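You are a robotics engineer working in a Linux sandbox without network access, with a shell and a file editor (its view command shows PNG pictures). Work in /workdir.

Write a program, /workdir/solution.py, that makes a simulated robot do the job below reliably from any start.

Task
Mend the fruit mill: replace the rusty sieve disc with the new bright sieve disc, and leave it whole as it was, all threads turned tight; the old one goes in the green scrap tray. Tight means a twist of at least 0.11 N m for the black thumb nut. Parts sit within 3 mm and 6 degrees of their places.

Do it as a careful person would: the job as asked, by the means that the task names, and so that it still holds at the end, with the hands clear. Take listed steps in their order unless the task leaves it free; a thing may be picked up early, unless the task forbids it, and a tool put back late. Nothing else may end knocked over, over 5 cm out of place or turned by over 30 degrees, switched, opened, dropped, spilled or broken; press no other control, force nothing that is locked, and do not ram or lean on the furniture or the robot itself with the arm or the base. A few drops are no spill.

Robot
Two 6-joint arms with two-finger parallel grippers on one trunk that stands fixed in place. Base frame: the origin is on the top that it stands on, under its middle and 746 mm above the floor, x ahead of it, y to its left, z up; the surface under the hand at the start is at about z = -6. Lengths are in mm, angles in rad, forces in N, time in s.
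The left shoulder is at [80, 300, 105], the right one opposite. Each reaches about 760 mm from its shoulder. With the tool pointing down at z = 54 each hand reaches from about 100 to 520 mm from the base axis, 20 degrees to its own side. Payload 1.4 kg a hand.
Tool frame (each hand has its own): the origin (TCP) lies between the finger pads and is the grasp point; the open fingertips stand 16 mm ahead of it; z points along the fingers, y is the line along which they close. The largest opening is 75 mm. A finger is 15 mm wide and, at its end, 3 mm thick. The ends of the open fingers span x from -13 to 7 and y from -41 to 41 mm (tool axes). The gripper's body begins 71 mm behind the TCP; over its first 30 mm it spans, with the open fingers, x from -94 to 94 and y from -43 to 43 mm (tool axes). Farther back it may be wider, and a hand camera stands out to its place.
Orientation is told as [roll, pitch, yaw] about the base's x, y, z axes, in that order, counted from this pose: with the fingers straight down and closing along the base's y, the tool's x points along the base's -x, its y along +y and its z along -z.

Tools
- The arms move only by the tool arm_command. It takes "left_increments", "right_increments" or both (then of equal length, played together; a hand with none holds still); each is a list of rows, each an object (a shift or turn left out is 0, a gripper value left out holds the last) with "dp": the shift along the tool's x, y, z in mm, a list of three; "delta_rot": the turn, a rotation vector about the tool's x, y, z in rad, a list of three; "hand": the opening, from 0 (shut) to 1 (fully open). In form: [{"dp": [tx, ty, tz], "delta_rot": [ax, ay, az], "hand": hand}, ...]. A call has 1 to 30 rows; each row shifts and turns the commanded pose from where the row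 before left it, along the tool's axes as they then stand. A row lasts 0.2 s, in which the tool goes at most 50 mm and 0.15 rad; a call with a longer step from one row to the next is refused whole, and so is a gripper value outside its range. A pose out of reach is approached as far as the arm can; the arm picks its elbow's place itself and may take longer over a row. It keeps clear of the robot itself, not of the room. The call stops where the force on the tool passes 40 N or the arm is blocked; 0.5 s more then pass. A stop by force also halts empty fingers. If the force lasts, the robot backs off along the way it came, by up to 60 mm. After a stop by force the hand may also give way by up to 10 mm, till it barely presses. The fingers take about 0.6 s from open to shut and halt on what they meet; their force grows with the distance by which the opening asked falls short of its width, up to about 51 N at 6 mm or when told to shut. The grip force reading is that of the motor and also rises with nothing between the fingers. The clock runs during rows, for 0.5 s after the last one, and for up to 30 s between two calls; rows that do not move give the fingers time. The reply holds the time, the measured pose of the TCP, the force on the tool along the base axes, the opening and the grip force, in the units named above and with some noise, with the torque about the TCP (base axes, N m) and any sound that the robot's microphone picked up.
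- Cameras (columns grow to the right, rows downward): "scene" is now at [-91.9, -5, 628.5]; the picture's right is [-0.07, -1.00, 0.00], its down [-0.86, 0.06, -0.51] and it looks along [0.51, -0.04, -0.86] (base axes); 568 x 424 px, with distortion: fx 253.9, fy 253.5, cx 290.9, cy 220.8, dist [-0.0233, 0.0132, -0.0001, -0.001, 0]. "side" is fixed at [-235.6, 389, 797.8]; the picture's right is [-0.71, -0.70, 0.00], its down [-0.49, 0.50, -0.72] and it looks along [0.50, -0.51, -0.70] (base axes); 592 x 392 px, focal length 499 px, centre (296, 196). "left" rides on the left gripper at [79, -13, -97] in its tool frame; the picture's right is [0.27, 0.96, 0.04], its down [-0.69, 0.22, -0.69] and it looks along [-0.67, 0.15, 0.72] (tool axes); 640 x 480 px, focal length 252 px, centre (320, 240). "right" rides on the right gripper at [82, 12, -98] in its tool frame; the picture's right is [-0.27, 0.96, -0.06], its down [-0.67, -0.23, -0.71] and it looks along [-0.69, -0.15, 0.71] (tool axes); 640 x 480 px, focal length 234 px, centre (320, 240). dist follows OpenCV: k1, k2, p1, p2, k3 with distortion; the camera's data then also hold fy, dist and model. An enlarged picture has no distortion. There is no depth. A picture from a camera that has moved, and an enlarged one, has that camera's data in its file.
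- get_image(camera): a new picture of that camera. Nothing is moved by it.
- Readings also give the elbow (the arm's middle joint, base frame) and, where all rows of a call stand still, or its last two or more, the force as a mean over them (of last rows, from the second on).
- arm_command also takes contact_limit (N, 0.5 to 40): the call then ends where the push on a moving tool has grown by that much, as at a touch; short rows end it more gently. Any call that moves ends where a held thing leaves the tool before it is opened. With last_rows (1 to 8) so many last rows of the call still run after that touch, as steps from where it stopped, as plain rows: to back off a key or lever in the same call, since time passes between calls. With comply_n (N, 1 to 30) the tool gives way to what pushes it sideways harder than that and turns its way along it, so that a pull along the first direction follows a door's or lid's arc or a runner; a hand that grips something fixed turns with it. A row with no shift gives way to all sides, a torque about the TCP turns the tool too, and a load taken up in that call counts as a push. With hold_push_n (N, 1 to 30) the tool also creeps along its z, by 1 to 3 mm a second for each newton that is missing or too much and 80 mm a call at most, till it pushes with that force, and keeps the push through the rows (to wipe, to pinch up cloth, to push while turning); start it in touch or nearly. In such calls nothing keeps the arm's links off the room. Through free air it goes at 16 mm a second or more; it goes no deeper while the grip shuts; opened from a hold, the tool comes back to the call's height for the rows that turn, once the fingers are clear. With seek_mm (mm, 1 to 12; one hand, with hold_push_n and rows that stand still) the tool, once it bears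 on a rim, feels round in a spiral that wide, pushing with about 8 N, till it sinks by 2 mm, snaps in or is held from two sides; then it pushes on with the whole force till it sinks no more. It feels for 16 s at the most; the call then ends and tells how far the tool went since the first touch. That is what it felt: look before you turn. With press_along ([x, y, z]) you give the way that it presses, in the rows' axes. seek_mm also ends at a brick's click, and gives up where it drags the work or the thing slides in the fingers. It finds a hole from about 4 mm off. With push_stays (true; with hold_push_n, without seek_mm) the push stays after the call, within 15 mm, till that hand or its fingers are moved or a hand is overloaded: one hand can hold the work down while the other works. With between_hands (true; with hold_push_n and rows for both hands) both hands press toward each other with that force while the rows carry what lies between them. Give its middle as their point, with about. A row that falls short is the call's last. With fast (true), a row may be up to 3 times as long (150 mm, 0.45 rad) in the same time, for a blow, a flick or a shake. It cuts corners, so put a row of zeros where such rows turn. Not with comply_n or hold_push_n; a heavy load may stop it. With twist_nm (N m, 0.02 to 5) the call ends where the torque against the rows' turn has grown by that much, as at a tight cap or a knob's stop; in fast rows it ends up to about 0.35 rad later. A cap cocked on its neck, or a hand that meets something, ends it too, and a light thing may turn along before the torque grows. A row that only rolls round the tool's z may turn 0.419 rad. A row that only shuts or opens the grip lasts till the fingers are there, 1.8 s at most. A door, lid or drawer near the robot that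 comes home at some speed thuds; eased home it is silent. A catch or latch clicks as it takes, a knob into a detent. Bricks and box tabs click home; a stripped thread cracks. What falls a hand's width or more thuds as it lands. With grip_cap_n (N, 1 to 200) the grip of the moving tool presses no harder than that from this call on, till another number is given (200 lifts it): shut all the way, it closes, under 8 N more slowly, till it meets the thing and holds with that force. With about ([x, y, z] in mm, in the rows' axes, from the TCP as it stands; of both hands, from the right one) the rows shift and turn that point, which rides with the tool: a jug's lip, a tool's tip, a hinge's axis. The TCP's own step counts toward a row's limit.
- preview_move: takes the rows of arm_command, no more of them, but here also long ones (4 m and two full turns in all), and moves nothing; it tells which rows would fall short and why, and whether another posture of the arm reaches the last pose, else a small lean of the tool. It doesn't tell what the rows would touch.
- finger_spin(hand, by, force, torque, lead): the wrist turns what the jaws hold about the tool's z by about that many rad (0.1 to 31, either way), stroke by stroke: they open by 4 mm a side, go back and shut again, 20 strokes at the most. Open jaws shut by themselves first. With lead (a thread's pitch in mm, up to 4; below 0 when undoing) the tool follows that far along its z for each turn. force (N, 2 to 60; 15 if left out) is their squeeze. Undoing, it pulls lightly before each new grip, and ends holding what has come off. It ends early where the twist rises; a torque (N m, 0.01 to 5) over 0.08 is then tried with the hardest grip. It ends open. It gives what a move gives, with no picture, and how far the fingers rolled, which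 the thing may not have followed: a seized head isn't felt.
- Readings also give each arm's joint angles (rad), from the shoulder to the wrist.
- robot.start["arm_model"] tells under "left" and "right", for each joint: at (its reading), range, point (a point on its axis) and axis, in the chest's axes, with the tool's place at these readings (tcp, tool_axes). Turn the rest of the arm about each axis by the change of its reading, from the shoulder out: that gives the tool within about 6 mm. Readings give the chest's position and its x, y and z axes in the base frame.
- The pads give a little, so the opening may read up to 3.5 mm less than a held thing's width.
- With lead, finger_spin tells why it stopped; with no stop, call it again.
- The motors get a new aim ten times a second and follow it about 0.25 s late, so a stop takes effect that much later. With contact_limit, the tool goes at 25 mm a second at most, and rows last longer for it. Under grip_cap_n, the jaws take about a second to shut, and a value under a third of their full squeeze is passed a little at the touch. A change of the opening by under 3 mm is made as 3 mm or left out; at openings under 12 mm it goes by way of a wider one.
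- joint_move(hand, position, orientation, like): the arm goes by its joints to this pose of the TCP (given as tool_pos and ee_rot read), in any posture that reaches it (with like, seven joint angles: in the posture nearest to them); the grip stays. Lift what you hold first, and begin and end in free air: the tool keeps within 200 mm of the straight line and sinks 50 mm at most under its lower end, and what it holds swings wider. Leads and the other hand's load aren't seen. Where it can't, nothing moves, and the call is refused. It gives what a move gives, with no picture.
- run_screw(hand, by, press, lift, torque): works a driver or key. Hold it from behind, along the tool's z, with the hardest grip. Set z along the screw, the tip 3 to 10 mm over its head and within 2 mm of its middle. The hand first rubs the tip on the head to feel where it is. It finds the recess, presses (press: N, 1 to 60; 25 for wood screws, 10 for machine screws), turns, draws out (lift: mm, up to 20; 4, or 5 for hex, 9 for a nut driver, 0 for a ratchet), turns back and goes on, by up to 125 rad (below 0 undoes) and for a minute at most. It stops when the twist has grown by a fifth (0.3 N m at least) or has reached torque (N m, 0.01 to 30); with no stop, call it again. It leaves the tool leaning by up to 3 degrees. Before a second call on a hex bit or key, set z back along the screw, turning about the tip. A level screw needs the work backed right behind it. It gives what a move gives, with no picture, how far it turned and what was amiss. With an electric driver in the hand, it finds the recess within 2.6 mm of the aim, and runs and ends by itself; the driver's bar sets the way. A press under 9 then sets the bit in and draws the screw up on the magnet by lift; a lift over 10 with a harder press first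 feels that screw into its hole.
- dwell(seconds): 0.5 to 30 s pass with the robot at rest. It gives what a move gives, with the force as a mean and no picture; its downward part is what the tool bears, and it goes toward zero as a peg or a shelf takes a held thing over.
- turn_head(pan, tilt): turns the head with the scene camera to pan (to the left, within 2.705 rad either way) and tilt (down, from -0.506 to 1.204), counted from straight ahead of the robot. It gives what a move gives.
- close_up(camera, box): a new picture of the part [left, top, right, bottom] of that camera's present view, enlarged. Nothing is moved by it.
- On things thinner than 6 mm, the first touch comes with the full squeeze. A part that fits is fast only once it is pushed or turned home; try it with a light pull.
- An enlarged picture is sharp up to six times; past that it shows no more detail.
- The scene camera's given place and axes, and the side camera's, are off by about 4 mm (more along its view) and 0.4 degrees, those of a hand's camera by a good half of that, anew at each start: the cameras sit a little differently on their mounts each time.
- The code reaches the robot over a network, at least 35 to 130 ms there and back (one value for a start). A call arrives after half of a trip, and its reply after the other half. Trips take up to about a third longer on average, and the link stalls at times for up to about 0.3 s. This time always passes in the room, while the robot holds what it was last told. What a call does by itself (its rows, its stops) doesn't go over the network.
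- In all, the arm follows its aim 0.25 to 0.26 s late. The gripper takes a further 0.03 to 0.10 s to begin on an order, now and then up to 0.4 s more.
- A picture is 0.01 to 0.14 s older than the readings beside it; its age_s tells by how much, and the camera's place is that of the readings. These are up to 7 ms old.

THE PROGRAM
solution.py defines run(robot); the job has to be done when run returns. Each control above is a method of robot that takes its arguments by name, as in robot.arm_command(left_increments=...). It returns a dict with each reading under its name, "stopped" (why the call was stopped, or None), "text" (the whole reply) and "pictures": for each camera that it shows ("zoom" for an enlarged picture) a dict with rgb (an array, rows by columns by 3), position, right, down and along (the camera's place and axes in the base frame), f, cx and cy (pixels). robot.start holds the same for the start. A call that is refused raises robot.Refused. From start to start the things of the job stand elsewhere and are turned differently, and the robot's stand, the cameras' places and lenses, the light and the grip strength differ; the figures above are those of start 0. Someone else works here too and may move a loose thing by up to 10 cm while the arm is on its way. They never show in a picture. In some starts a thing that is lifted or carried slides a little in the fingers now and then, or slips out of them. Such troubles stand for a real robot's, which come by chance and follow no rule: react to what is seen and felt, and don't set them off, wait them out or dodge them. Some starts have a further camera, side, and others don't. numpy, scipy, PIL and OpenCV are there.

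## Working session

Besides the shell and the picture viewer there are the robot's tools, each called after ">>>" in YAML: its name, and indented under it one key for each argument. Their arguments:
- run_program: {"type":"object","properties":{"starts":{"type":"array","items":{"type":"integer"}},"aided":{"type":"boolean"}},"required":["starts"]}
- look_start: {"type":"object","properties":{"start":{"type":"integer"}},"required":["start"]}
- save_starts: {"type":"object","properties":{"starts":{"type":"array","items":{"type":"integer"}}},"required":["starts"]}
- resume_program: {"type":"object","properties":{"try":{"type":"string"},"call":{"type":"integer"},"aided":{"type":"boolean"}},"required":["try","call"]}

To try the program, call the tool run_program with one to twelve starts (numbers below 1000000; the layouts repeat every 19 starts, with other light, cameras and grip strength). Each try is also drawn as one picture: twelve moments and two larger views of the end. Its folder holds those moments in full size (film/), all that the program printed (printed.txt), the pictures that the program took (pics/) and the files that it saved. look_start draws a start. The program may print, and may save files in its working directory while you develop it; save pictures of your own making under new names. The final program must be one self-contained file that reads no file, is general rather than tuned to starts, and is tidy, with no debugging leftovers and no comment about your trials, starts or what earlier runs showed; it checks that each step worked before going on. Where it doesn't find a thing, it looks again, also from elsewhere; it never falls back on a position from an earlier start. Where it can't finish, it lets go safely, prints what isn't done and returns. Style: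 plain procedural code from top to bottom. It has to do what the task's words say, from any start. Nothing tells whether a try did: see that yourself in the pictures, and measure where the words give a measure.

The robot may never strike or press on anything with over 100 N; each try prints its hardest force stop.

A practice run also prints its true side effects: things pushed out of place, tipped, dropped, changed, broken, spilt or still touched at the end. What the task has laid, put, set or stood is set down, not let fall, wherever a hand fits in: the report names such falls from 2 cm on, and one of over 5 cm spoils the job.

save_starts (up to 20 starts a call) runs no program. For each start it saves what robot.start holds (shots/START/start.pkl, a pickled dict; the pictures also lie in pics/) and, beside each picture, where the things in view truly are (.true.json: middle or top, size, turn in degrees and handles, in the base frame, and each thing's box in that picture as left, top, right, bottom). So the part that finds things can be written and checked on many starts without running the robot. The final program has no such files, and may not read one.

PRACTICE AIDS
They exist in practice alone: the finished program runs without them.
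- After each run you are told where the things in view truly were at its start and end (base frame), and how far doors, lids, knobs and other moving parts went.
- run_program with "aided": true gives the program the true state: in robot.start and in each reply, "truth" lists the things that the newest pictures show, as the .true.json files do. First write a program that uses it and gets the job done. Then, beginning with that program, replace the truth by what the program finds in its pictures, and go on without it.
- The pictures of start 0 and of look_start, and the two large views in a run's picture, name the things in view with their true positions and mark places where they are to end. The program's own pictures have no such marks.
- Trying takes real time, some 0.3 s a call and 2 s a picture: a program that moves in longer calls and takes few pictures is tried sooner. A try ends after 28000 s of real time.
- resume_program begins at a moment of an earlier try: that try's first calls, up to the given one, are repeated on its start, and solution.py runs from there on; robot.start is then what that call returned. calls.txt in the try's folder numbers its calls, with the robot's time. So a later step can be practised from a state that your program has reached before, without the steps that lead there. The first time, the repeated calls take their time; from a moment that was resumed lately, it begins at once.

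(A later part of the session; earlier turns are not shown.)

```bash
cd /workdir && sed -n 860,1260p solution.py
```

```text
def seek(arm, thing):
    """Look for a thing that lies on the table or on something flat; tells whether it was found."""
    last = thing["position"]
    for place in lookouts(arm, last):
        overlook(arm, place, width=OPENING)
        thing["position"], thing["axes"] = place + UP * (thing["below"] + 3), LEVEL
        if sight(arm, thing, 115) and apart(thing["position"], arm["mill"]["position"]) > RIM_OUTER:
            thing["on_post"] = False
            return True
    thing["position"] = last
    return False


def seek_tray(arm, tray):
    """Look for the scrap tray, of which a held disc hides a part; tells whether it was found."""
    for place in lookouts(arm, tray["position"]):
        overlook(arm, place)
        share, middle = spot_tray(look_past(arm, around(place, 400)))
        if share > (0.35 if arm["holds"] else 0.7):
            tray["position"] = middle
            return True
    return False


def seek_mill(arm, mill):
    """Look for the mill; tells whether it was found."""
    for place in lookouts(arm, mill["position"]):
        overlook(arm, place)
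        view = look_past(arm, around(place, 400))
        foot = spot_mill(view, place, 160)[1]
        if fit_rim(view, foot + UP * RIM_HEIGHT, 0.15, 0.1) is not None:
            mill["position"] = foot
            return True
    return False


def lies_in_tray(arm, position):
    """Whether there is green all round a disc at this position."""
    view = look(arm, around(position, 400))
    colours, visible = colours_at(view, ring(63, -2)[:, :3] + position)
    return is_green(colours, view)[visible].sum() > 0.65 * visible.sum()


# ---------------------------------------------------------------- calibration

def find_fingers(arm):
    """Measure where the hand's camera sits, from where it sees the fingertips."""
    corners = FINGER + [0, arm["width"] / 2, 0]
    outline = np.vstack([polyline(corners, 1, 1.5), polyline(corners[::-1] * [1, -1, 1], 1, 1.5)])
    position, axes = tool_pose(arm)
    view = close_view(arm, np.vstack([outline[:, :3] - 6, outline[:, :3] + 6]) @ axes.T + position)
    position, axes = tool_pose(arm, view["q"])
    seen, _, count = fit_outline(view, outline, position, axes, (30, 20, 12, 8, 5, 3), [4, 4, 4, 0.002, 0.002, 0.002])
    if count < 0.6 * len(outline):
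        return False
    arm["shift"] = arm["shift"] + (position - seen) @ axes
    return True


def survey_mill(arm):
    """Views of the mill from several postures, each with the rim's middle and axis in the camera's axes."""
    foot = arm["mill"]["position"]
    yaw = facing(arm, foot)
    views = []
    for back, side, height, roll in [(70, 0, 200, 0), (10, 40, 190, 0.8), (0, 0, 180, 1.3), (0, 0, 230, 0),
                                     (0, 0, 180, 0), (10, -40, 190, -0.8), (0, 0, 180, -1.3)]:
        back += max(0, apart(foot, arm["base"]) - 380) * min(1, abs(roll))
        position = foot - level(yaw) * back + level(yaw + np.pi / 2) * side + UP * height
        found = find_stance(arm, [position], (0.15, 0.8), yaw + roll * (1 if back < 60 else 0.6))
        if found is None:
            continue
        travel(arm, position, aimed(*found))
        view = look(arm, around(foot + UP * RIM_HEIGHT, 115))
        seen = fit_rim(view, foot + UP * RIM_HEIGHT, 0.15, 0.1)
        if seen is not None:
            view.update(rim=(seen[0] - view["position"]) @ view["axes"], upright=seen[1][:, 2] @ view["axes"])
            views.append(view)
    arm["mill"]["lost"] = len(views) < 3
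    if arm["mill"]["lost"]:
        raise Trouble("the mill is not where it was")
    return views


def calibrate(arm, views):
    """Find the joint offsets and the place of the arm with which all views agree on the mill."""
    middle = arm["mill"]["position"] + UP * RIM_HEIGHT

    def misses(x):
        arm["offsets"], arm["origin"] = x[:6], x[6:] + UP * TABLE_DEPTH
        rows = [x[:6] / [0.01, 0.01, 0.01, 0.06, 0.04, 0.06], x[6:] / 12]
        for view in views:
            position, axes = eye_pose(arm, view["q"])
            rows += [position + axes @ view["rim"] - middle, (axes @ view["upright"])[:2] * 250]
        return np.concatenate(rows)

    x = least_squares(misses, np.zeros(9), loss="soft_l1", f_scale=2.0, x_scale="jac").x
    if np.median(np.abs(misses(x))) > 1.5:
        misses(np.zeros(9))
        raise Trouble("the views of the mill disagree")
    for view in views:
        view["position"], view["axes"] = eye_pose(arm, view["q"])


# ---------------------------------------------------------------- handling

SPREAD = 46.0                               # the opening with which the fingers go round a part
PALM = 73.0                                 # how far the post may come up between the fingers
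OVER_POST = POST_TOP + 20.0
LEAST_LEAN, BOWL_LEAN, TABLE_LEAN = 0.2, 0.4, 0.72
NUT_LEANS, DRAG_LEANS = (0.18, 0.6), (0.1, 0.66)
THREAD_START = 121.5                        # the nut's height where its thread catches
RISE_PER_RAD = 1.25 / (2 * np.pi)
TIGHT = 0.11
JAMMED = 0.16                               # a twist that a nut should not meet while it runs free


def pinch_point(thing):
    return thing["position"] + UP * thing["grip"]


def post_places(mill, thing):
    """Where the fingers are with a thing seated in the mill, and with it just over the post."""
    return [mill["position"] + UP * (height + thing["grip"]) for height in (thing["seat"], thing["hover"] + 3)]


def table_places(point):
    """Where the fingers are with a thing on the table, and on their way down to it."""
    return [point * [1, 1, 0] + UP * height for height in (12, 75)]


def held_lean(arm):
    """The lean of the fingers at which the held thing is upright."""
    up = arm["holds"]["held"][1][:, 2]
    return np.arctan2(-up[0], -up[2])


def held_height(arm):
    return pose_in_hand(arm)[0][2] - arm["mill"]["position"][2]


def hand_for(arm, position, yaw):
    """The pose of the hand that has the held thing upright at this position."""
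    offset, turned = arm["holds"]["held"]
    axes = aimed(yaw, held_lean(arm))
    axes = turn(np.cross(axes @ turned[:, 2], UP)) @ axes
    return position - axes @ offset, axes


def has_width_of(arm, thing):
    return abs(arm["width"] - thing["width"]) < 3.5


def shut_on(arm, thing):
    """Shut just far enough for the full squeeze, so that fingers which lose the thing do not clamp the post."""
    grip(arm, thing["width"] - 7, thing["squeeze"])
    if not has_width_of(arm, thing):
        raise Trouble(f"the fingers missed the {thing['name']}")
    note_hold(arm, thing)


def let_go(arm):
    thing = arm["holds"]
    relax(arm)
    if thing:
        thing["position"], thing["axes"] = pose_in_hand(arm)
        arm["holds"] = thing["held"] = None
    grip(arm, SPREAD)


def check_hold(arm):
    """See how the held thing now sits in the fingers."""
    thing = arm["holds"]
    if not has_width_of(arm, thing):
        raise Trouble(f"the {thing['name']} has slipped out")
    if not any(sight(arm, thing, span) for span in (10, 20, 30)):
        print(f"The {thing['name']} is not to be seen in the hand; going by how it was gripped.")


def grip_stance(arm, thing, later):
    """A yaw and lean for lifting a thing off the table and bringing it upright to the later places, or None."""
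    if gap_to_mill(arm["mill"], thing["position"]) < thing["radius"]:
        return None
    places = table_places(thing["position"])
    for least, most in ((LEAST_LEAN, BOWL_LEAN), (BOWL_LEAN, TABLE_LEAN)):
        for planned in (arm, dict(arm, berth=NARROW_BERTH)):
            for lean in np.arange(least, most + 0.001, 0.04):
                found = find_stance(arm, later, (lean,)) and find_stance(planned, places, (lean,))
                if found:
                    return found
    return None


def pick_up(arm, thing, later):
    """Take a thing from the table, looking at it again at each stage of the way down."""
    place = thing["position"]
    found = grip_stance(arm, thing, later)
    if found is None:
        raise Trouble(f"the {thing['name']} cannot be gripped where it lies")
    axes = aimed(*found)
    go_above(arm, place, *found)
    for height, step, span in ((55, 20, 40), (22, 10, 12), (1, 4, 5)):
        glide(arm, pinch_point(thing) + UP * height, axes, step, width=SPREAD)
        if height < 50:
            settle(arm, pinch_point(thing) + UP * (height - 1), axes, 1.5, 2)
        if not sight(arm, thing, span) or apart(thing["position"], place) > 25:
            raise Trouble(f"the {thing['name']} is not where it was")
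    if np.linalg.norm(tool_pose(arm)[0] - pinch_point(thing)) > 1.3:
        settle(arm, pinch_point(thing), axes, 1.0, 1)
    shut_on(arm, thing)
    glide(arm, pinch_point(thing) + UP * 40, axes, 8)


def touch_down(arm, position, axes, depth):
    """Feel downward from a pose, by depth at most, until something bears the hand."""
    give = 4 + apart(position, arm["base"]) / 55
    for drop in np.arange(6, depth + give + 6, 6):
        glide(arm, position - UP * drop, axes, 2, shake=1.5)
        if tool_pose(arm)[0][2] > position[2] - drop + give:
            return
    raise Trouble(f"nothing bears the {arm['name']} hand")


def plan_drag(arm, thing, later):
    """Where to touch a thing, where to draw that point so that the thing can be gripped, and the stance for both.
    The way back to the bare spot where it lay before is preferred."""
    position = thing["position"]
    ways = sorted(ring(1, 0, count=16)[:, :3], key=lambda way: apart(position + way, thing["spot"]))
    for length in (45, 70, 95):
        for way in ways:
            touch = position + way * (thing["radius"] - 15)
            goal = touch + way * (length + 15)
            found = find_stance(dict(arm, berth=NARROW_BERTH), table_places(touch) + table_places(goal), DRAG_LEANS)
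            if found and grip_stance(arm, dict(thing, position=position + way * length), later):
                return touch, goal, found
    raise Trouble(f"the {thing['name']} is out of the {arm['name']} hand's reach")


def drag_clear(arm, thing, later):
    """Draw a thing over the table, with the fingertips near its edge, to where it can be gripped."""
    touch, goal, found = plan_drag(arm, thing, later)
    above, axes = touch + UP * 25, aimed(*found)
    go_above(arm, touch, *found, width=14)
    glide(arm, above, axes, 15)
    settle(arm, above, axes, 2.0, 2)
    touch_down(arm, above, axes, 35)
    glide(arm, tool_pose(arm)[0] + goal - touch, axes, 4, force=-UP * 6)
    relax(arm)


def lower_onto(arm, spot):
    """Stand the held thing on a level surface."""
    thing = arm["holds"]
    yaw, lean = stance(arm, table_places(spot), (held_lean(arm), held_lean(arm) + 0.1))
    go_above(arm, spot, yaw, lean)
    check_hold(arm)
    position, axes = hand_for(arm, spot + UP * (thing["below"] + 20), yaw)
    glide(arm, position, axes, 15)
    settle(arm, position, axes, 2.0, 2)
    touch_down(arm, position, axes, 45)
    thing["spot"] = spot


def leave(arm):
    """Let go of a thing that has been stood down, and see that it stays."""
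    thing = arm["holds"]
    let_go(arm)
    position, axes = tool_pose(arm)
    glide(arm, position + UP * 40, axes, 8)
    if not sight(arm, thing, 8):
        raise Trouble(f"the {thing['name']} does not lie where it was put")


def hover_over_post(arm, yaw, lean):
    mill, axes = arm["mill"], aimed(yaw, lean)
    go_above(arm, mill["position"], yaw, lean, width=SPREAD)
    sight_mill(arm)
    glide(arm, mill["position"] + UP * OVER_POST, axes)
    settle(arm, mill["position"] + UP * OVER_POST, axes, 1.5, 2)
    sight_mill(arm)


def sight_on_post(arm, thing, height):
    """How high a thing sits on the post, or None if it is not there at about this height."""
    mill, bearing = arm["mill"], heading(thing["axes"][:, 0])
    for higher in (0, 8, 20):
        thing["position"] = mill["position"] + UP * min(height + higher, THREAD_START)
        thing["axes"] = turn(UP * bearing)
        seen = sight(arm, thing, 5)
        if seen and apart(thing["position"], mill["position"]) < 4 and thing["axes"][2, 2] > np.cos(0.09):
            return thing["position"][2] - mill["position"][2]
    thing["axes"] = turn(UP * bearing)
    return None


def is_seated(arm, thing):
    """From just over the post, see whether a thing is all the way down."""
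    sight_mill(arm)
    height = sight_on_post(arm, thing, thing["seat"])
    return height is not None and abs(height - thing["seat"]) < 2.5


def withdraw(arm):
    """Let go of a thing on the post and go up to just over the post."""
    let_go(arm)
    glide(arm, arm["mill"]["position"] + UP * OVER_POST, tool_pose(arm)[1], 8)


def grip_on_post(arm, thing, height, yaw, lean):
    """From just over the post, take hold of a thing that sits on it at this height."""
    mill, axes = arm["mill"], aimed(yaw, lean)
    point = mill["position"] + UP * max(height + thing["grip"], POST_TOP - PALM / np.cos(lean))
    glide(arm, point + UP * 3, axes, 6)
    settle(arm, point, axes, 1.0, 2)
    thing["position"] = mill["position"] + UP * height
    shut_on(arm, thing)


def turn_to(arm, yaw, **options):
    """Turn the hand on the spot."""
    position, axes = tool_pose(arm)
    ahead = facing(arm, position)
    pivot(arm, position, wrap(yaw - ahead) - wrap(aim_of(axes)[0] - ahead), **options)


def draw_up(arm, goal):
    """Draw the held thing up the post to this height, in pulls too short to lift the mill."""
    thing = arm["holds"]
    position, axes = tool_pose(arm)
    for _ in range(24):
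        if held_height(arm) > goal or not has_width_of(arm, thing):
            check_hold(arm)
        way = goal - held_height(arm)
        if way < 0:
            return
        height = tool_pose(arm)[0][2]
        position[2] = min(max(height + way + 6, position[2] + 3), height + 22)
        glide(arm, position, axes, 4, shake=1.0)
    raise Trouble(f"the {thing['name']} sticks on the post")


def draw_off(arm):
    """Take the held thing off the post and go clear."""
    draw_up(arm, arm["holds"]["hover"])
    arm["holds"]["on_post"] = False
    sight_mill(arm)
    rise(arm)


def aim_at_post(arm, yaw, aside, tolerance):
    """Look at the held thing and the mill, and bring the thing to rest just over the post; gives the hand's pose."""
    check_hold(arm)
    sight_mill(arm)
    position, axes = hand_for(arm, arm["mill"]["position"] + UP * arm["holds"]["hover"] + aside, yaw)
    if np.linalg.norm(position - tool_pose(arm)[0]) > 5:
        glide(arm, position + UP * 2, axes, 6)
    settle(arm, position, axes, tolerance)
    return position, axes


def put_on_post(arm, wished_yaw=None):
    """Lower the held thing until the post has entered its bore, trying ever wider of the aim if it lands on top."""
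    thing, mill = arm["holds"], arm["mill"]
    yaw, lean = stance(arm, post_places(mill, thing), (held_lean(arm), held_lean(arm) + 0.1), wished_yaw)
    go_above(arm, mill["position"], yaw, lean)
    aim_at_post(arm, yaw, 0, 1.5)
    for tried in range(10):
        position, axes = aim_at_post(arm, yaw, level(2.4 * tried) * np.sqrt(tried), 0.7)
        glide(arm, position - UP * 17, axes, 1.5, shake=1.3)
        if held_height(arm) < POST_TOP - 2.5:
            thing["on_post"] = True
            return
        glide(arm, position + UP * 4, axes, 4, shake=1.0)
    raise Trouble(f"the {thing['name']} does not go onto the post")


def slide_down(arm, yaw):
    """Slide the held thing down the post, turn the hand to this yaw if it can, and leave the thing there."""
    thing, mill = arm["holds"], arm["mill"]
    carried = aim_of(tool_pose(arm)[1])[0]
    for height in np.linspace(held_height(arm), thing["seat"] + 10, 5)[1:]:
        glide(arm, *hand_for(arm, mill["position"] + UP * height, carried), 4, shake=1.0)
        if held_height(arm) > height + 13:
            raise Trouble(f"the {thing['name']} sticks on its way down")
    with suppress(Trouble):
        turn_to(arm, yaw)
        carried = yaw
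    touch_down(arm, *hand_for(arm, mill["position"] + UP * (thing["seat"] + 5), carried), 15)
    withdraw(arm)


# ---------------------------------------------------------------- the nut

def nut_strokes(arm, nut, leans):
    """The lean, and the lowest and highest yaw, with which the hand can turn the nut."""
    places = post_places(arm["mill"], nut)
    ahead = facing(arm, places[0])
    for swing in (1.5, 1.3, 1.1, 0.9, 0.7, 0.5, 0.3):
        for lean in np.arange(leans[0], max(leans[0], leans[-1] - 0.25 * swing) + 0.001, 0.04):
            if all(hand_fits(arm, place, aimed(ahead + swing * part, lean))
                   for part in (0, 1, -1, 0.5, -0.5) for place in places):
                return lean, ahead - swing, ahead + swing
```

```bash
cd /workdir && sed -n 1260,1650p solution.py
```

```text
                return lean, ahead - swing, ahead + swing
    raise Trouble("the mill is out of reach")


def grip_nut_anew(arm, nut, yaw, lean):
    """Open, swing back to a yaw and shut on the nut again."""
    let_go(arm)
    turn_to(arm, yaw)
    pin_command(arm)
    sight_mill(arm)
    nut["position"], nut["axes"] = arm["mill"]["position"] + UP * nut["level"], LEVEL
    settle(arm, pinch_point(nut), aimed(yaw, lean), 1.0, 2)
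    shut_on(arm, nut)


def turn_nut(arm, nut, angle, press=0.0, **options):
    """Turn the held nut, going along with its thread and bearing down with press newtons."""
    climb = np.clip(nut["level"] + angle * RISE_PER_RAD, nut["seat"], THREAD_START) - nut["level"]
    nut["level"] += climb
    pivot(arm, tool_pose(arm)[0], angle, climb, force=-UP * press, **options)


def twist(arm):
    """The clockwise torque of the wrist, friction included: the mean of its reading and of what its give tells."""
    spin = chain(arm, arm["q"])[2][5, 5]
    return (arm["reply"][arm["name"] + "_ft_torque"][2] + STIFFNESS[5] * (arm["q"][5] - arm["command"][5]) * spin) / 2


def comes_off(arm):
    """Whether the held nut follows a light pull."""
    position, axes = tool_pose(arm)
    follow(arm, [(position + UP * 8, axes)] * 6, shake=1.2)
    return tool_pose(arm)[0][2] - position[2] > 4.0


def unscrew(arm, nut, lean, low, high):
    """Turn the held nut until it is free of its thread. Bearing down at first keeps the mill from turning along."""
    turn_nut(arm, nut, 0.55, press=5, step=0.06)
    if abs(twist(arm)) > 0.3:
        raise Trouble("the nut does not come loose")
    for _ in range(int(60 / (high - low))):
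        turn_nut(arm, nut, high - low - wrap(aim_of(tool_pose(arm)[1])[0] - low), twist_nm=JAMMED)
        if nut["level"] > THREAD_START - 2 and comes_off(arm):
            nut["threaded"] = False
            return
        grip_nut_anew(arm, nut, low, lean)
    raise Trouble("the nut does not come off")


def screw_down(arm, nut, lean, low, high):
    """Turn the nut stroke by stroke, near its seat in short steps, until the twist has grown well beyond tight."""
    tight_steps = 0
    for _ in range(int(60 / (high - low))):
        grip_nut_anew(arm, nut, high, lean)
        room, load = high - low, TIGHT
        while room > 0.05:
            free = (nut["level"] - nut["seat"]) / RISE_PER_RAD - 2.0
            if free > 0.2:
                angle = min(room, free)
                turn_nut(arm, nut, -angle, twist_nm=JAMMED)
            else:
                angle = min(room, 0.07 if load > 0.04 else 0.18)
                turn_nut(arm, nut, -angle, press=4)
            room -= angle
            load = twist(arm) - np.median(nut["idle_twists"])
            if load < 0.04:
                nut["idle_twists"].append(twist(arm))
            tight_steps += load > 1.2 * TIGHT
            if load > 1.8 * TIGHT or tight_steps > 7:
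                return load
    raise Trouble("the nut does not get tight")


# ---------------------------------------------------------------- the job

def make_parts():
    """The rusty disc, the bright disc, the crank and the nut. From a part's origin it reaches up by height and down
    by below; it is taken at the height grip, where it has this width. seat and hover are the heights of its origin
    in the mill and just over the post."""
    disc = dict(fit=fit_disc, radius=58, height=14, below=4.2, grip=8.3, width=20.3, squeeze=200,
                seat=38.2, hover=POST_TOP + 9.2)
    parts = [dict(disc, name="rusty disc", rusty=True),
             dict(disc, name="bright disc", rusty=False, on_post=False),
             dict(name="crank", fit=fit_crank, radius=62, height=86, below=13, grip=26, width=20.8, squeeze=200,
                  seat=52, hover=POST_TOP + 5),
             dict(name="nut", fit=fit_nut, radius=16, height=14, below=0, grip=8, width=26.7, squeeze=25,
                  seat=114, hover=POST_TOP + 5, threaded=True, level=115, idle_twists=[0.1])]
    return [{"held": None, "axes": LEVEL, "spot": BENCH, "on_post": True, "threaded": False, **part} for part in parts]


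def best_spot(view, arms, room):
    """A bare place in a view, with this much room round it, that all these arms reach, or None.
    Places well away from the mill, the robot and the table's sides are preferred."""
    mill = arms[0]["mill"]
    points, clearance = (grid[::2, ::2] for grid in bare_table(view, mill))
    reaches = np.array([np.linalg.norm(points - arm["base"], axis=2) for arm in arms])
    stretch = np.abs(reaches - 310).max(0)
    inboard = SIDE_ROOM - np.abs(points[..., 1])
    from_robot = np.minimum(np.linalg.norm(points, axis=2) - 50, reaches.min(0) - 110)
    open_air = np.min([gap_to_mill(mill, points), from_robot, inboard + 90], 0).clip(max=210 - 1.5 * room)
    costs = stretch - 0.2 * inboard - 3 * clearance.clip(max=room + 20) - 1.5 * open_air
    for lean in (0.36, 0.6):
        usable = (clearance > room) & (stretch < 130 + 250 * lean) & (points[..., 0] > 100) & (inboard > 0)
        for spot in points[usable][np.argsort(costs[usable])][:240:3]:
            if all(find_stance(arm, table_places(spot), (lean,)) for arm in arms):
                return spot
    return None


def find_spot(arms, thing):
    """A place to set a thing down, by the scene camera or else by a hand's. The arms are parked before and after."""
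    arm, room = arms[0], max(thing["radius"] + 12, 36)
    spot = best_spot(scene_view(arm["robot"]), arms, room)
    if spot is not None:
        return spot
    for place in lookouts(arm, BENCH):
        overlook(arm, place)
        spot = best_spot(look_past(arm, around(place, 400)), arms, room - 10)
        if spot is not None:
            park(arm)
            return spot
    raise Trouble("there is no room on the table")


def search(arms, seeker, thing):
    """Look for a thing with one hand's camera, and then with the other's; gives the arm that found it."""
    for arm in arms:
        if seeker(arm, thing):
            return arm
        park(arm)
    raise Trouble(f"the {thing['name']} is not to be found")


def recover(arm):
    """After a trouble: keep hold only of what can be carried, and go clear."""
    thing = arm["holds"]
    relax(arm)
    if not thing or thing["threaded"] or not has_width_of(arm, thing):
        let_go(arm)
    elif thing["on_post"]:
        draw_off(arm)
    rise(arm)
    if arm["mill"]["lost"]:
        search([arm], seek_mill, arm["mill"])


def attempt(step, arm, *arguments):
    """Do a step, beginning it anew after a trouble, and park the arm."""
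    for tried in range(6):
        try:
            if tried:
                recover(arm)
            result = step(arm, *arguments)
            park(arm)
            return result
        except (Trouble, arm["robot"].Refused) as trouble:
            print(f"Trouble: {trouble}.")
    raise Trouble("six tries have failed")


def learn_arm(arm):
    """Calibrate an arm and its camera on the mill; gives the views that it took."""
    measured = find_fingers(arm)
    views = survey_mill(arm)
    if not measured:
        find_fingers(arm)
    calibrate(arm, views)
    return views


def get_bearings(arms, mill, crank):
    """Find the mill, calibrate both arms on it, and see which way its handle and the crank point."""
    robot = arms[0]["robot"]
    for arm in arms:
        jump(arm, angles_for(arm, *resting_pose(arm)))
    scene = scene_view(robot)
    score, foot = spot_mill(scene, BENCH, 400)
    if score > 0.5:
        mill["position"] = foot
    else:
        park(search(arms, seek_mill, mill))
    views = [view for arm in arms for view in attempt(learn_arm, arm)]
    mill["handle"] = red_bearing(views, mill["position"] + UP * 105, 150)
    crank["axes"] = turn(UP * red_bearing(views, mill["position"] + UP * 120, KNOB[0]))
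    return scene


def fetch(arm, thing, later, most_lean=np.inf):
    """Get a thing into the hand. If it can only be gripped at too great a lean, set it down nearer and take it anew."""
    if arm["holds"] is not thing:
        search([arm], seek, thing)
        if not grip_stance(arm, thing, later):
            drag_clear(arm, thing, later)
            search([arm], seek, thing)
        pick_up(arm, thing, later)
    if held_lean(arm) > most_lean + 0.03:
        park(arm)
        lower_onto(arm, find_spot([arm], thing))
        leave(arm)
        pick_up(arm, thing, later)


def move_to_spot(arm, thing, spot):
    """Set a thing down at a place on the table."""
    fetch(arm, thing, table_places(spot))
    lower_onto(arm, spot)
    leave(arm)


def take_nut_off(arm, nut, spot):
    """Unscrew the nut and set it down on the table."""
    if nut["on_post"]:
        lean, low, high = nut_strokes(arm, nut, NUT_LEANS)
        hover_over_post(arm, low, lean)
        height = sight_on_post(arm, nut, nut["level"])
        if height is not None:
            nut.update(level=height, threaded=True)
            grip_on_post(arm, nut, height, low, lean)
            unscrew(arm, nut, lean, low, high)
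            draw_off(arm)
    move_to_spot(arm, nut, spot)


def grip_crank(arm, crank):
    """Take hold of the crank's sleeve, with its arm between the fingers; gives a yaw at which it can be lifted."""
    places, yaw = post_places(arm["mill"], crank), heading(crank["axes"][:, 0])
    for lean in np.arange(0.2, 0.65, 0.04):
        carry = hand_fits(arm, places[0], aimed(yaw, lean)) and find_stance(arm, places, (lean,), yaw)
        if carry:
            break
    else:
        raise Trouble("the crank is out of reach")
    hover_over_post(arm, yaw, lean)
    height = sight_on_post(arm, crank, crank["seat"])
    if height is None:
        raise Trouble("the crank is not on the post")
    yaw = heading(crank["axes"][:, 0])
    crank.setdefault("bearing", yaw)
    grip_on_post(arm, crank, crank["seat"] if height < crank["seat"] + 3 else height, yaw, lean)
    return carry[0]


def has_slid(crank):
    return np.linalg.norm(crank["held"][0]) > crank["grip"] + 8


def lift_crank(arm, crank):
    """Draw the crank off the post, if it is there, and keep it in the hand; if it slides far, set it back."""
    if crank["on_post"]:
        yaw = grip_crank(arm, crank)
        turn_to(arm, yaw, climb=3)
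        draw_up(arm, POST_TOP - 20)
        if not has_slid(crank):
            draw_off(arm)
        if has_slid(crank):
            if not crank["on_post"]:
                put_on_post(arm, yaw)
            slide_down(arm, yaw)
            raise Trouble("the crank has slid in the fingers")
    if arm["holds"] is not crank:
        raise Trouble("the crank has fallen and cannot be stood up again")


def take_disc_out(arm, disc):
    """Draw a disc off the post, if it is there."""
    yaw, lean = stance(arm, post_places(arm["mill"], disc), (BOWL_LEAN - 0.04, BOWL_LEAN))
    hover_over_post(arm, yaw, lean)
    height = sight_on_post(arm, disc, disc["seat"])
    if height is not None:
        grip_on_post(arm, disc, height, yaw, lean)
        draw_off(arm)


def scrap(arm, disc, tray):
    """Take the rusty disc out and lay it in the scrap tray."""
    if disc["on_post"] or arm["holds"]:
        search([arm], seek_tray, tray)
    if disc["on_post"]:
        take_disc_out(arm, disc)
    fetch(arm, disc, table_places(tray["position"]))
    lower_onto(arm, tray["position"])
    if not lies_in_tray(arm, pose_in_hand(arm)[0]):
        raise Trouble("the scrap tray is not where it was")
    leave(arm)


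def put_disc_in(arm, disc):
    """Seat the bright disc in the mill; if it has stuck on the post, take it off and begin again."""
    if disc["on_post"]:
        take_disc_out(arm, disc)
    fetch(arm, disc, post_places(arm["mill"], disc), BOWL_LEAN)
    put_on_post(arm)
    slide_down(arm, aim_of(tool_pose(arm)[1])[0])
    if not is_seated(arm, disc):
        raise Trouble("the bright disc has not gone all the way down")


def put_crank_back(arm, crank):
    """Seat the crank on the disc, pointing the way it did."""
    lift_crank(arm, crank)
    put_on_post(arm, crank["bearing"])
    slide_down(arm, crank["bearing"] + aim_of(tool_pose(arm)[1])[0] - heading(pose_in_hand(arm)[1][:, 0]))
    if not is_seated(arm, crank) or abs(wrap(heading(crank["axes"][:, 0]) - crank["bearing"])) > 0.075:
        raise Trouble("the crank does not sit as it did")


def start_nut(arm, nut):
    """Set the nut on the post and turn it until its thread has caught."""
    fetch(arm, nut, post_places(arm["mill"], nut), NUT_LEANS[1] - 0.1)
    _, low, high = nut_strokes(arm, nut, (held_lean(arm), held_lean(arm) + 0.2))
    put_on_post(arm, high)
    nut["level"] = THREAD_START
    turn_nut(arm, nut, low - high - wrap(aim_of(tool_pose(arm)[1])[0] - high), press=3, twist_nm=JAMMED)
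    relax(arm)
    if comes_off(arm):
        raise Trouble("the nut's thread has not caught")
    nut["threaded"] = True


def put_nut_back(arm, nut):
    """Screw the nut on and turn it tight; gives the twist that it took."""
    lean, low, high = nut_strokes(arm, nut, NUT_LEANS)
    if nut["on_post"]:
        hover_over_post(arm, high, lean)
        nut["threaded"] = sight_on_post(arm, nut, nut["level"]) is not None
    if nut["threaded"]:
        glide(arm, arm["mill"]["position"] + UP * (nut["level"] + nut["grip"] + 3), aimed(high, lean), 6)
    else:
        start_nut(arm, nut)
    load = screw_down(arm, nut, lean, low, high)
    withdraw(arm)
    if not is_seated(arm, nut):
        raise Trouble("the nut has not gone all the way down")
    return load


def put_away(arm):
    """Set down on the bare table whatever the hand still holds."""
    recover(arm)
    if arm["holds"]:
        park(arm)
        lower_onto(arm, find_spot([arm], arm["holds"]))
        let_go(arm)


def nearest_first(arms, thing):
    return sorted(arms, key=lambda arm: apart(arm["base"], thing["position"]))


def mend(arms, mill, undone):
    """The whole job. The arm nearer the tray moves the discs while the other keeps the crank, which cannot stand."""
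    rusty, bright, crank, nut = make_parts()
    scene = get_bearings(arms, mill, crank)
    share, middle = spot_tray(scene)
    tray = dict(name="scrap tray", position=middle)
    if share < 0.3:
        park(search(nearest_first(arms, tray), seek_tray, tray))
    worker, holder = nearest_first(arms, tray)
    turner = nearest_first(arms, mill)[0]
    bright["position"] = holder["base"] + [270, 0, 0]

    handover = find_spot(arms, bright)
    attempt(move_to_spot, search([holder, worker], seek, bright), bright, handover)
    attempt(take_nut_off, turner, nut, find_spot([turner], nut))
    attempt(lift_crank, holder, crank)
    attempt(scrap, worker, rusty, tray)
    undone.pop(0)
    attempt(put_disc_in, worker, bright)
    undone.pop(0)
    attempt(put_crank_back, holder, crank)
    undone.pop(0)
    load = attempt(put_nut_back, turner, nut)
    print(f"The mill is mended; its nut was turned tight with about {load:.2f} N m.")


def run(robot):
    mill = dict(name="mill", position=BENCH, handle=0.0, lost=False)
    arms = [make_arm(robot, name, mill) for name in ("left", "right")]
    undone = ["rusty disc into the scrap tray", "bright disc into the mill", "crank back on", "nut back on and tight"]
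    try:
        mend(arms, mill, undone)
    except (Trouble, robot.Refused) as trouble:
        print(f"Giving up: {trouble}. Not done: {', '.join(undone)}.")
        mill["lost"] = False
        for arm in sorted(arms, key=lambda arm: -apart(tool_pose(arm)[0], resting_pose(arm)[0])):
            try:
                attempt(put_away, arm)
            except Trouble:
                print(f"The {arm['name']} hand could not be cleared.")
```

>>> run_program:
  starts: [2021,2022,2023,2024,2025,2026,2027,2028,2029,2030]
  aided: false

```text
start 2021: the program ran to its end; ended at 1142 s after 538 calls; force stops 0; side effects: none; picture: runs/046_start2021/film.png
truly, at the start (base frame, mm): steel fruit mill middle [230.0, -7.0, 57.0], turned -48.0 degrees; bright sieve disc middle [239.0, 298.0, 12.0], turned 42.0 degrees; paddle crank middle [267.0, -48.0, 83.0], turned -48.0 degrees; black thumb nut middle [258.0, -38.0, 115.0], turned -48.0 degrees; rusty sieve disc middle [258.0, -38.0, 37.0], turned -48.0 degrees; scrap top [339.0, -247.0, -2.0], turned -78.0 degrees; green scrap tray middle [339.0, -247.0, 5.0], turned -78.0 degrees; sieve board middle [237.0, 317.0, -1.0], turned -97.0 degrees; fruit mill leaflet middle [602.0, -243.0, 127.0], turned -89.0 degrees
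truly, at the end (base frame, mm): steel fruit mill middle [231.0, -7.0, 57.0], turned -48.0 degrees; bright sieve disc middle [260.0, -39.0, 37.0], turned -14.0 degrees; paddle crank middle [267.0, -48.0, 83.0], turned -48.0 degrees; black thumb nut middle [259.0, -39.0, 115.0], turned 6.0 degrees; rusty sieve disc middle [345.0, -248.0, 7.0], turned -97.0 degrees; scrap top [339.0, -247.0, -2.0], turned -78.0 degrees; sieve board middle [237.0, 317.0, -1.0], turned -97.0 degrees; green scrap tray middle [339.0, -247.0, 5.0], turned -78.0 degrees
Trouble: the bright disc is not where it was.
The mill is mended; its nut was turned tight with about 0.29 N m.

start 2022: the program ran to its end; ended at 1037 s after 519 calls; force stops 0; side effects: none; picture: runs/046_start2022/film.png
truly, at the start (base frame, mm): steel fruit mill middle [300.0, -32.0, 54.0], turned -59.0 degrees; bright sieve disc middle [287.0, 275.0, 9.0], turned -115.0 degrees; paddle crank middle [328.0, -79.0, 79.0], turned -59.0 degrees; black thumb nut middle [322.0, -68.0, 113.0], turned 65.0 degrees; rusty sieve disc middle [322.0, -68.0, 34.0], turned -59.0 degrees; scrap top [403.0, -275.0, -5.0], turned -89.0 degrees; green scrap tray middle [403.0, -275.0, 2.0], turned -89.0 degrees; sieve board middle [296.0, 274.0, -5.0], turned -32.0 degrees; fruit mill leaflet middle [649.0, -274.0, 123.0], turned -70.0 degrees
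truly, at the end (base frame, mm): steel fruit mill middle [300.0, -32.0, 54.0], turned -60.0 degrees; bright sieve disc middle [322.0, -68.0, 34.0], turned 122.0 degrees; paddle crank middle [328.0, -79.0, 79.0], turned -59.0 degrees; black thumb nut middle [322.0, -68.0, 112.0], turned -28.0 degrees; rusty sieve disc middle [406.0, -277.0, 4.0], turned -107.0 degrees; scrap top [403.0, -275.0, -5.0], turned -89.0 degrees; sieve board middle [296.0, 274.0, -5.0], turned -32.0 degrees; green scrap tray middle [403.0, -275.0, 2.0], turned -89.0 degrees
Trouble: the right arm was stopped: stopped in row 8 (right hand): the held thing left the tool; the commanded pose is now the measured one.
Trouble: the nut is not where it was.
The mill is mended; its nut was turned tight with about 0.30 N m.

start 2023: the program ran to its end; ended at 1054 s after 509 calls; force stops 0; side effects: none; picture: runs/046_start2023/film.png
truly, at the start (base frame, mm): steel fruit mill middle [228.0, 88.0, 57.0], turned -70.0 degrees; bright sieve disc middle [219.0, 403.0, 12.0], turned 135.0 degrees; paddle crank middle [247.0, 36.0, 82.0], turned -70.0 degrees; black thumb nut middle [242.0, 48.0, 115.0], turned -70.0 degrees; rusty sieve disc middle [242.0, 48.0, 37.0], turned -70.0 degrees; scrap top [334.0, -231.0, -2.0], turned -91.0 degrees; green scrap tray middle [334.0, -231.0, 5.0], turned -91.0 degrees; fruit mill leaflet middle [551.0, -167.0, 126.0], turned -90.0 degrees; sieve board middle [233.0, 394.0, -2.0], turned -109.0 degrees
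truly, at the end (base frame, mm): steel fruit mill middle [228.0, 87.0, 57.0], turned -70.0 degrees; bright sieve disc middle [243.0, 48.0, 37.0], turned -69.0 degrees; paddle crank middle [247.0, 36.0, 82.0], turned -70.0 degrees; black thumb nut middle [243.0, 48.0, 115.0], turned -11.0 degrees; rusty sieve disc middle [338.0, -235.0, 7.0], turned -112.0 degrees; scrap top [334.0, -231.0, -2.0], turned -91.0 degrees; sieve board middle [233.0, 394.0, -2.0], turned -109.0 degrees; green scrap tray middle [334.0, -231.0, 5.0], turned -91.0 degrees
The mill is mended; its nut was turned tight with about 0.21 N m.

start 2024: the program ran to its end; ended at 994 s after 465 calls; force stops 0; side effects: none; picture: runs/046_start2024/film.png
truly, at the start (base frame, mm): steel fruit mill middle [315.0, 32.0, 58.0], turned -106.0 degrees; bright sieve disc middle [342.0, 329.0, 13.0], turned -178.0 degrees; paddle crank middle [300.0, -21.0, 83.0], turned -106.0 degrees; black thumb nut middle [304.0, -8.0, 118.0], turned -132.0 degrees; rusty sieve disc middle [304.0, -8.0, 38.0], turned -106.0 degrees; scrap top [362.0, -238.0, -1.0], turned -88.0 degrees; sieve board middle [342.0, 308.0, -1.0], turned -88.0 degrees; green scrap tray middle [362.0, -238.0, 6.0], turned -88.0 degrees; fruit mill leaflet middle [615.0, -246.0, 127.0], turned -81.0 degrees
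truly, at the end (base frame, mm): steel fruit mill middle [316.0, 30.0, 58.0], turned -105.0 degrees; bright sieve disc middle [305.0, -10.0, 38.0], turned 111.0 degrees; paddle crank middle [302.0, -23.0, 83.0], turned -105.0 degrees; black thumb nut middle [305.0, -10.0, 116.0], turned -29.0 degrees; rusty sieve disc middle [361.0, -244.0, 8.0], turned -145.0 degrees; scrap top [362.0, -238.0, -1.0], turned -88.0 degrees; sieve board middle [342.0, 308.0, -1.0], turned -88.0 degrees; green scrap tray middle [362.0, -238.0, 6.0], turned -88.0 degrees
The mill is mended; its nut was turned tight with about 0.26 N m.

start 2025: the program ran to its end; ended at 1024 s after 478 calls; force stops 0; side effects: none; picture: runs/046_start2025/film.png
truly, at the start (base frame, mm): steel fruit mill middle [187.0, 25.0, 56.0], turned -93.0 degrees; bright sieve disc middle [351.0, 310.0, 11.0], turned 143.0 degrees; paddle crank middle [184.0, -30.0, 82.0], turned -93.0 degrees; black thumb nut middle [185.0, -17.0, 116.0], turned 168.0 degrees; rusty sieve disc middle [185.0, -17.0, 36.0], turned -93.0 degrees; scrap top [234.0, -337.0, -3.0], turned -66.0 degrees; sieve board middle [359.0, 291.0, -2.0], turned -130.0 degrees; fruit mill leaflet middle [487.0, -389.0, 126.0], turned -102.0 degrees; green scrap tray middle [234.0, -337.0, 4.0], turned -66.0 degrees
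truly, at the end (base frame, mm): steel fruit mill middle [187.0, 24.0, 56.0], turned -93.0 degrees; bright sieve disc middle [185.0, -17.0, 36.0], turned 124.0 degrees; paddle crank middle [184.0, -31.0, 82.0], turned -93.0 degrees; black thumb nut middle [185.0, -18.0, 114.0], turned 77.0 degrees; rusty sieve disc middle [235.0, -339.0, 6.0], turned 131.0 degrees; scrap top [234.0, -337.0, -3.0], turned -66.0 degrees; green scrap tray middle [234.0, -337.0, 4.0], turned -66.0 degrees; fruit mill leaflet middle [487.0, -389.0, 126.0], turned -102.0 degrees; sieve board middle [359.0, 291.0, -2.0], turned -130.0 degrees
The mill is mended; its nut was turned tight with about 0.32 N m.

start 2026: the program ran to its end; ended at 1056 s after 520 calls; force stops 0; side effects: none; picture: runs/046_start2026/film.png
truly, at the start (base frame, mm): steel fruit mill middle [236.0, 15.0, 61.0], turned -90.0 degrees; bright sieve disc middle [256.0, 337.0, 16.0], turned 160.0 degrees; paddle crank middle [236.0, -40.0, 86.0], turned -90.0 degrees; black thumb nut middle [236.0, -27.0, 120.0], turned -31.0 degrees; rusty sieve disc middle [236.0, -27.0, 41.0], turned -90.0 degrees; scrap top [248.0, -295.0, 2.0], turned -91.0 degrees; fruit mill leaflet middle [542.0, -262.0, 130.0], turned -89.0 degrees; sieve board middle [271.0, 329.0, 2.0], turned -89.0 degrees; green scrap tray middle [248.0, -295.0, 9.0], turned -91.0 degrees
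truly, at the end (base frame, mm): steel fruit mill middle [236.0, 13.0, 61.0], turned -89.0 degrees; bright sieve disc middle [237.0, -28.0, 41.0], turned 78.0 degrees; paddle crank middle [237.0, -41.0, 86.0], turned -88.0 degrees; black thumb nut middle [237.0, -29.0, 119.0], turned 41.0 degrees; rusty sieve disc middle [254.0, -301.0, 11.0], turned 165.0 degrees; scrap top [252.0, -296.0, 2.0], turned -91.0 degrees; sieve board middle [271.0, 329.0, 2.0], turned -89.0 degrees; green scrap tray middle [252.0, -296.0, 9.0], turned -91.0 degrees; fruit mill leaflet middle [542.0, -262.0, 130.0], turned -89.0 degrees
Trouble: the crank has slid in the fingers.
The mill is mended; its nut was turned tight with about 0.26 N m.

start 2027: the program ran to its end; ended at 969 s after 464 calls; force stops 0; side effects: none; picture: runs/046_start2027/film.png
truly, at the start (base frame, mm): steel fruit mill middle [247.0, 15.0, 61.0], turned -81.0 degrees; bright sieve disc middle [378.0, 317.0, 16.0], turned -32.0 degrees; paddle crank middle [256.0, -40.0, 86.0], turned -81.0 degrees; black thumb nut middle [254.0, -27.0, 121.0], turned -122.0 degrees; rusty sieve disc middle [254.0, -27.0, 41.0], turned -81.0 degrees; scrap top [307.0, -290.0, 2.0], turned -80.0 degrees; sieve board middle [368.0, 331.0, 2.0], turned -93.0 degrees; green scrap tray middle [307.0, -290.0, 9.0], turned -80.0 degrees; fruit mill leaflet middle [583.0, -245.0, 130.0], turned -93.0 degrees
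truly, at the end (base frame, mm): steel fruit mill middle [247.0, 10.0, 61.0], turned -82.0 degrees; bright sieve disc middle [254.0, -31.0, 41.0], turned 176.0 degrees; paddle crank middle [255.0, -45.0, 86.0], turned -82.0 degrees; black thumb nut middle [253.0, -32.0, 119.0], turned -28.0 degrees; rusty sieve disc middle [306.0, -294.0, 11.0], turned -145.0 degrees; scrap top [307.0, -290.0, 2.0], turned -80.0 degrees; green scrap tray middle [307.0, -290.0, 9.0], turned -80.0 degrees; sieve board middle [368.0, 331.0, 2.0], turned -93.0 degrees
The mill is mended; its nut was turned tight with about 0.14 N m.

start 2028: the program ran to its end; ended at 1052 s after 495 calls; force stops 0; side effects: none; picture: runs/046_start2028/film.png
truly, at the start (base frame, mm): steel fruit mill middle [201.0, 16.0, 60.0], turned -84.0 degrees; bright sieve disc middle [328.0, 350.0, 15.0], turned -166.0 degrees; paddle crank middle [206.0, -39.0, 86.0], turned -84.0 degrees; black thumb nut middle [205.0, -26.0, 118.0], turned -84.0 degrees; rusty sieve disc middle [205.0, -26.0, 40.0], turned -84.0 degrees; scrap top [291.0, -229.0, 1.0], turned -84.0 degrees; sieve board middle [333.0, 337.0, 2.0], turned -91.0 degrees; fruit mill leaflet middle [550.0, -252.0, 130.0], turned -88.0 degrees; green scrap tray middle [291.0, -229.0, 8.0], turned -84.0 degrees
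truly, at the end (base frame, mm): steel fruit mill middle [200.0, 15.0, 60.0], turned -84.0 degrees; bright sieve disc middle [205.0, -26.0, 40.0], turned 175.0 degrees; paddle crank middle [206.0, -39.0, 86.0], turned -84.0 degrees; black thumb nut middle [205.0, -27.0, 118.0], turned -35.0 degrees; rusty sieve disc middle [291.0, -232.0, 10.0], turned -162.0 degrees; scrap top [292.0, -229.0, 1.0], turned -84.0 degrees; sieve board middle [333.0, 337.0, 2.0], turned -91.0 degrees; green scrap tray middle [292.0, -229.0, 8.0], turned -84.0 degrees; fruit mill leaflet middle [550.0, -252.0, 130.0], turned -88.0 degrees
The mill is mended; its nut was turned tight with about 0.23 N m.

start 2029: the program ran to its end; ended at 1021 s after 490 calls; force stops 0; side effects: none; picture: runs/046_start2029/film.png
truly, at the start (base frame, mm): steel fruit mill middle [329.0, -20.0, 53.0], turned -58.0 degrees; bright sieve disc middle [288.0, 321.0, 8.0], turned -95.0 degrees; paddle crank middle [358.0, -67.0, 79.0], turned -58.0 degrees; black thumb nut middle [351.0, -56.0, 113.0], turned 155.0 degrees; rusty sieve disc middle [351.0, -56.0, 33.0], turned -58.0 degrees; scrap top [398.0, -328.0, -6.0], turned -65.0 degrees; green scrap tray middle [398.0, -328.0, 1.0], turned -65.0 degrees; sieve board middle [280.0, 311.0, -5.0], turned -107.0 degrees; fruit mill leaflet middle [663.0, -298.0, 123.0], turned -85.0 degrees
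truly, at the end (base frame, mm): steel fruit mill middle [329.0, -19.0, 53.0], turned -59.0 degrees; bright sieve disc middle [351.0, -56.0, 33.0], turned 136.0 degrees; paddle crank middle [357.0, -66.0, 79.0], turned -59.0 degrees; black thumb nut middle [350.0, -55.0, 111.0], turned 61.0 degrees; rusty sieve disc middle [400.0, -332.0, 3.0], turned -105.0 degrees; scrap top [398.0, -328.0, -6.0], turned -65.0 degrees; sieve board middle [280.0, 311.0, -5.0], turned -107.0 degrees; green scrap tray middle [398.0, -328.0, 1.0], turned -65.0 degrees
The mill is mended; its nut was turned tight with about 0.31 N m.

start 2030: the program ran to its end; ended at 1060 s after 508 calls; force stops 0; side effects: none; picture: runs/046_start2030/film.png
truly, at the start (base frame, mm): steel fruit mill middle [328.0, 9.0, 55.0], turned -89.0 degrees; bright sieve disc middle [346.0, 327.0, 10.0], turned -15.0 degrees; paddle crank middle [329.0, -46.0, 80.0], turned -89.0 degrees; black thumb nut middle [329.0, -33.0, 113.0], turned -89.0 degrees; rusty sieve disc middle [329.0, -33.0, 35.0], turned -89.0 degrees; scrap top [300.0, -306.0, -4.0], turned -60.0 degrees; sieve board middle [340.0, 341.0, -4.0], turned -89.0 degrees; green scrap tray middle [300.0, -306.0, 3.0], turned -60.0 degrees; fruit mill leaflet middle [583.0, -254.0, 125.0], turned -86.0 degrees
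truly, at the end (base frame, mm): steel fruit mill middle [328.0, 7.0, 55.0], turned -88.0 degrees; bright sieve disc middle [330.0, -35.0, 35.0], turned -123.0 degrees; paddle crank middle [329.0, -48.0, 80.0], turned -89.0 degrees; black thumb nut middle [329.0, -35.0, 113.0], turned -33.0 degrees; rusty sieve disc middle [302.0, -311.0, 5.0], turned -159.0 degrees; scrap top [301.0, -306.0, -4.0], turned -60.0 degrees; sieve board middle [340.0, 341.0, -4.0], turned -89.0 degrees; green scrap tray middle [301.0, -306.0, 3.0], turned -60.0 degrees
The mill is mended; its nut was turned tight with about 0.34 N m.
```

```bash
cd /workdir && ls runs/046_start2027 && tail -50 runs/046_start2027/calls.txt | cut -c1-220; ls dev; cat dev/mk.sh; cat dev/e13.py
```

```text
calls.txt
film
film.png
pics
printed.txt
solution.py
415 881.5 s joint_move
416 881.5 s close_up
417 884.8 s arm_command
418 886.6 s arm_command
419 894.2 s arm_command
420 895.0 s arm_command
421 896.0 s arm_command
422 901.8 s arm_command
423 902.5 s joint_move
424 902.6 s close_up
425 905.9 s arm_command
426 907.9 s arm_command
427 914.1 s arm_command
428 915.5 s arm_command
429 916.6 s arm_command
430 917.4 s arm_command
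431 918.4 s arm_command
432 924.2 s arm_command
433 925.0 s joint_move
434 925.0 s close_up
435 928.3 s arm_command
436 930.1 s arm_command
437 931.6 s arm_command
438 933.0 s arm_command
439 934.4 s arm_command
440 935.7 s arm_command
441 937.1 s arm_command
442 938.5 s arm_command
443 939.9 s arm_command
444 941.3 s arm_command
445 942.7 s arm_command
446 944.0 s arm_command
447 945.2 s arm_command
448 946.6 s arm_command
449 947.8 s arm_command
450 949.0 s arm_command
451 950.1 s arm_command
452 951.4 s arm_command
453 952.5 s arm_command
454 953.7 s arm_command
455 954.9 s arm_command
456 956.1 s arm_command
457 957.3 s arm_command
458 958.1 s arm_command
459 959.0 s arm_command
460 961.0 s arm_command
461 961.1 s close_up
462 961.3 s close_up
463 963.4 s arm_command
464 968.6 s arm_command
V0.pkl
V1.pkl
W.pkl
c1.py
c2.py
c3.py
c4.py
c5.py
dbg.py
e1.py
e10.py
e11.py
e12.py
e13.py
e14.py
e15.py
e16.py
e17.py
e18.py
e18a.py
e19.py
e2.py
e20.py
e21.py
e22.py
e23.py
e3.py
e4.py
e5.py
e6.py
e7.py
e8.py
e9.py
ed.py
env.py
f1.py
f2.py
f3.py
f4.py
f5.py
final.py
final_v1.py.txt
final_v2.py.txt
final_v3.py.txt
final_v4.py.txt
final_v5.py.txt
g1.py
g2.py
kin.py
lib0.py
lint.py
m0.png
m1.png
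mk.sh
mo.py
mont.py
old
steps.py
sum.sh
t1.py
t10.py
t11.py
t12.py
t13.py
t14.py
t15.py
t17.py
t18.py
t19.py
t2.py
t20.py
t21.py
t22.py
t23.py
t24.py
t25.py
t26.py
t27.py
t28.py
t29.py
t3.py
t30.py
t31.py
t32.py
t33.py
t34.py
t4.py
t5.py
t6.py
t7.py
t8.py
t9.py
tab.py
v0.py
vs.py
z.png
#!/bin/sh
cd /workdir; cat dev/c[0-9].py dev/dbg.py dev/steps.py dev/$1.py > solution.py; python3 -m py_compile solution.py && echo built
_run=run
def run(robot):
    robot=Counted(robot); _run(robot); say('== end',robot.n,robot.last['time'])
```

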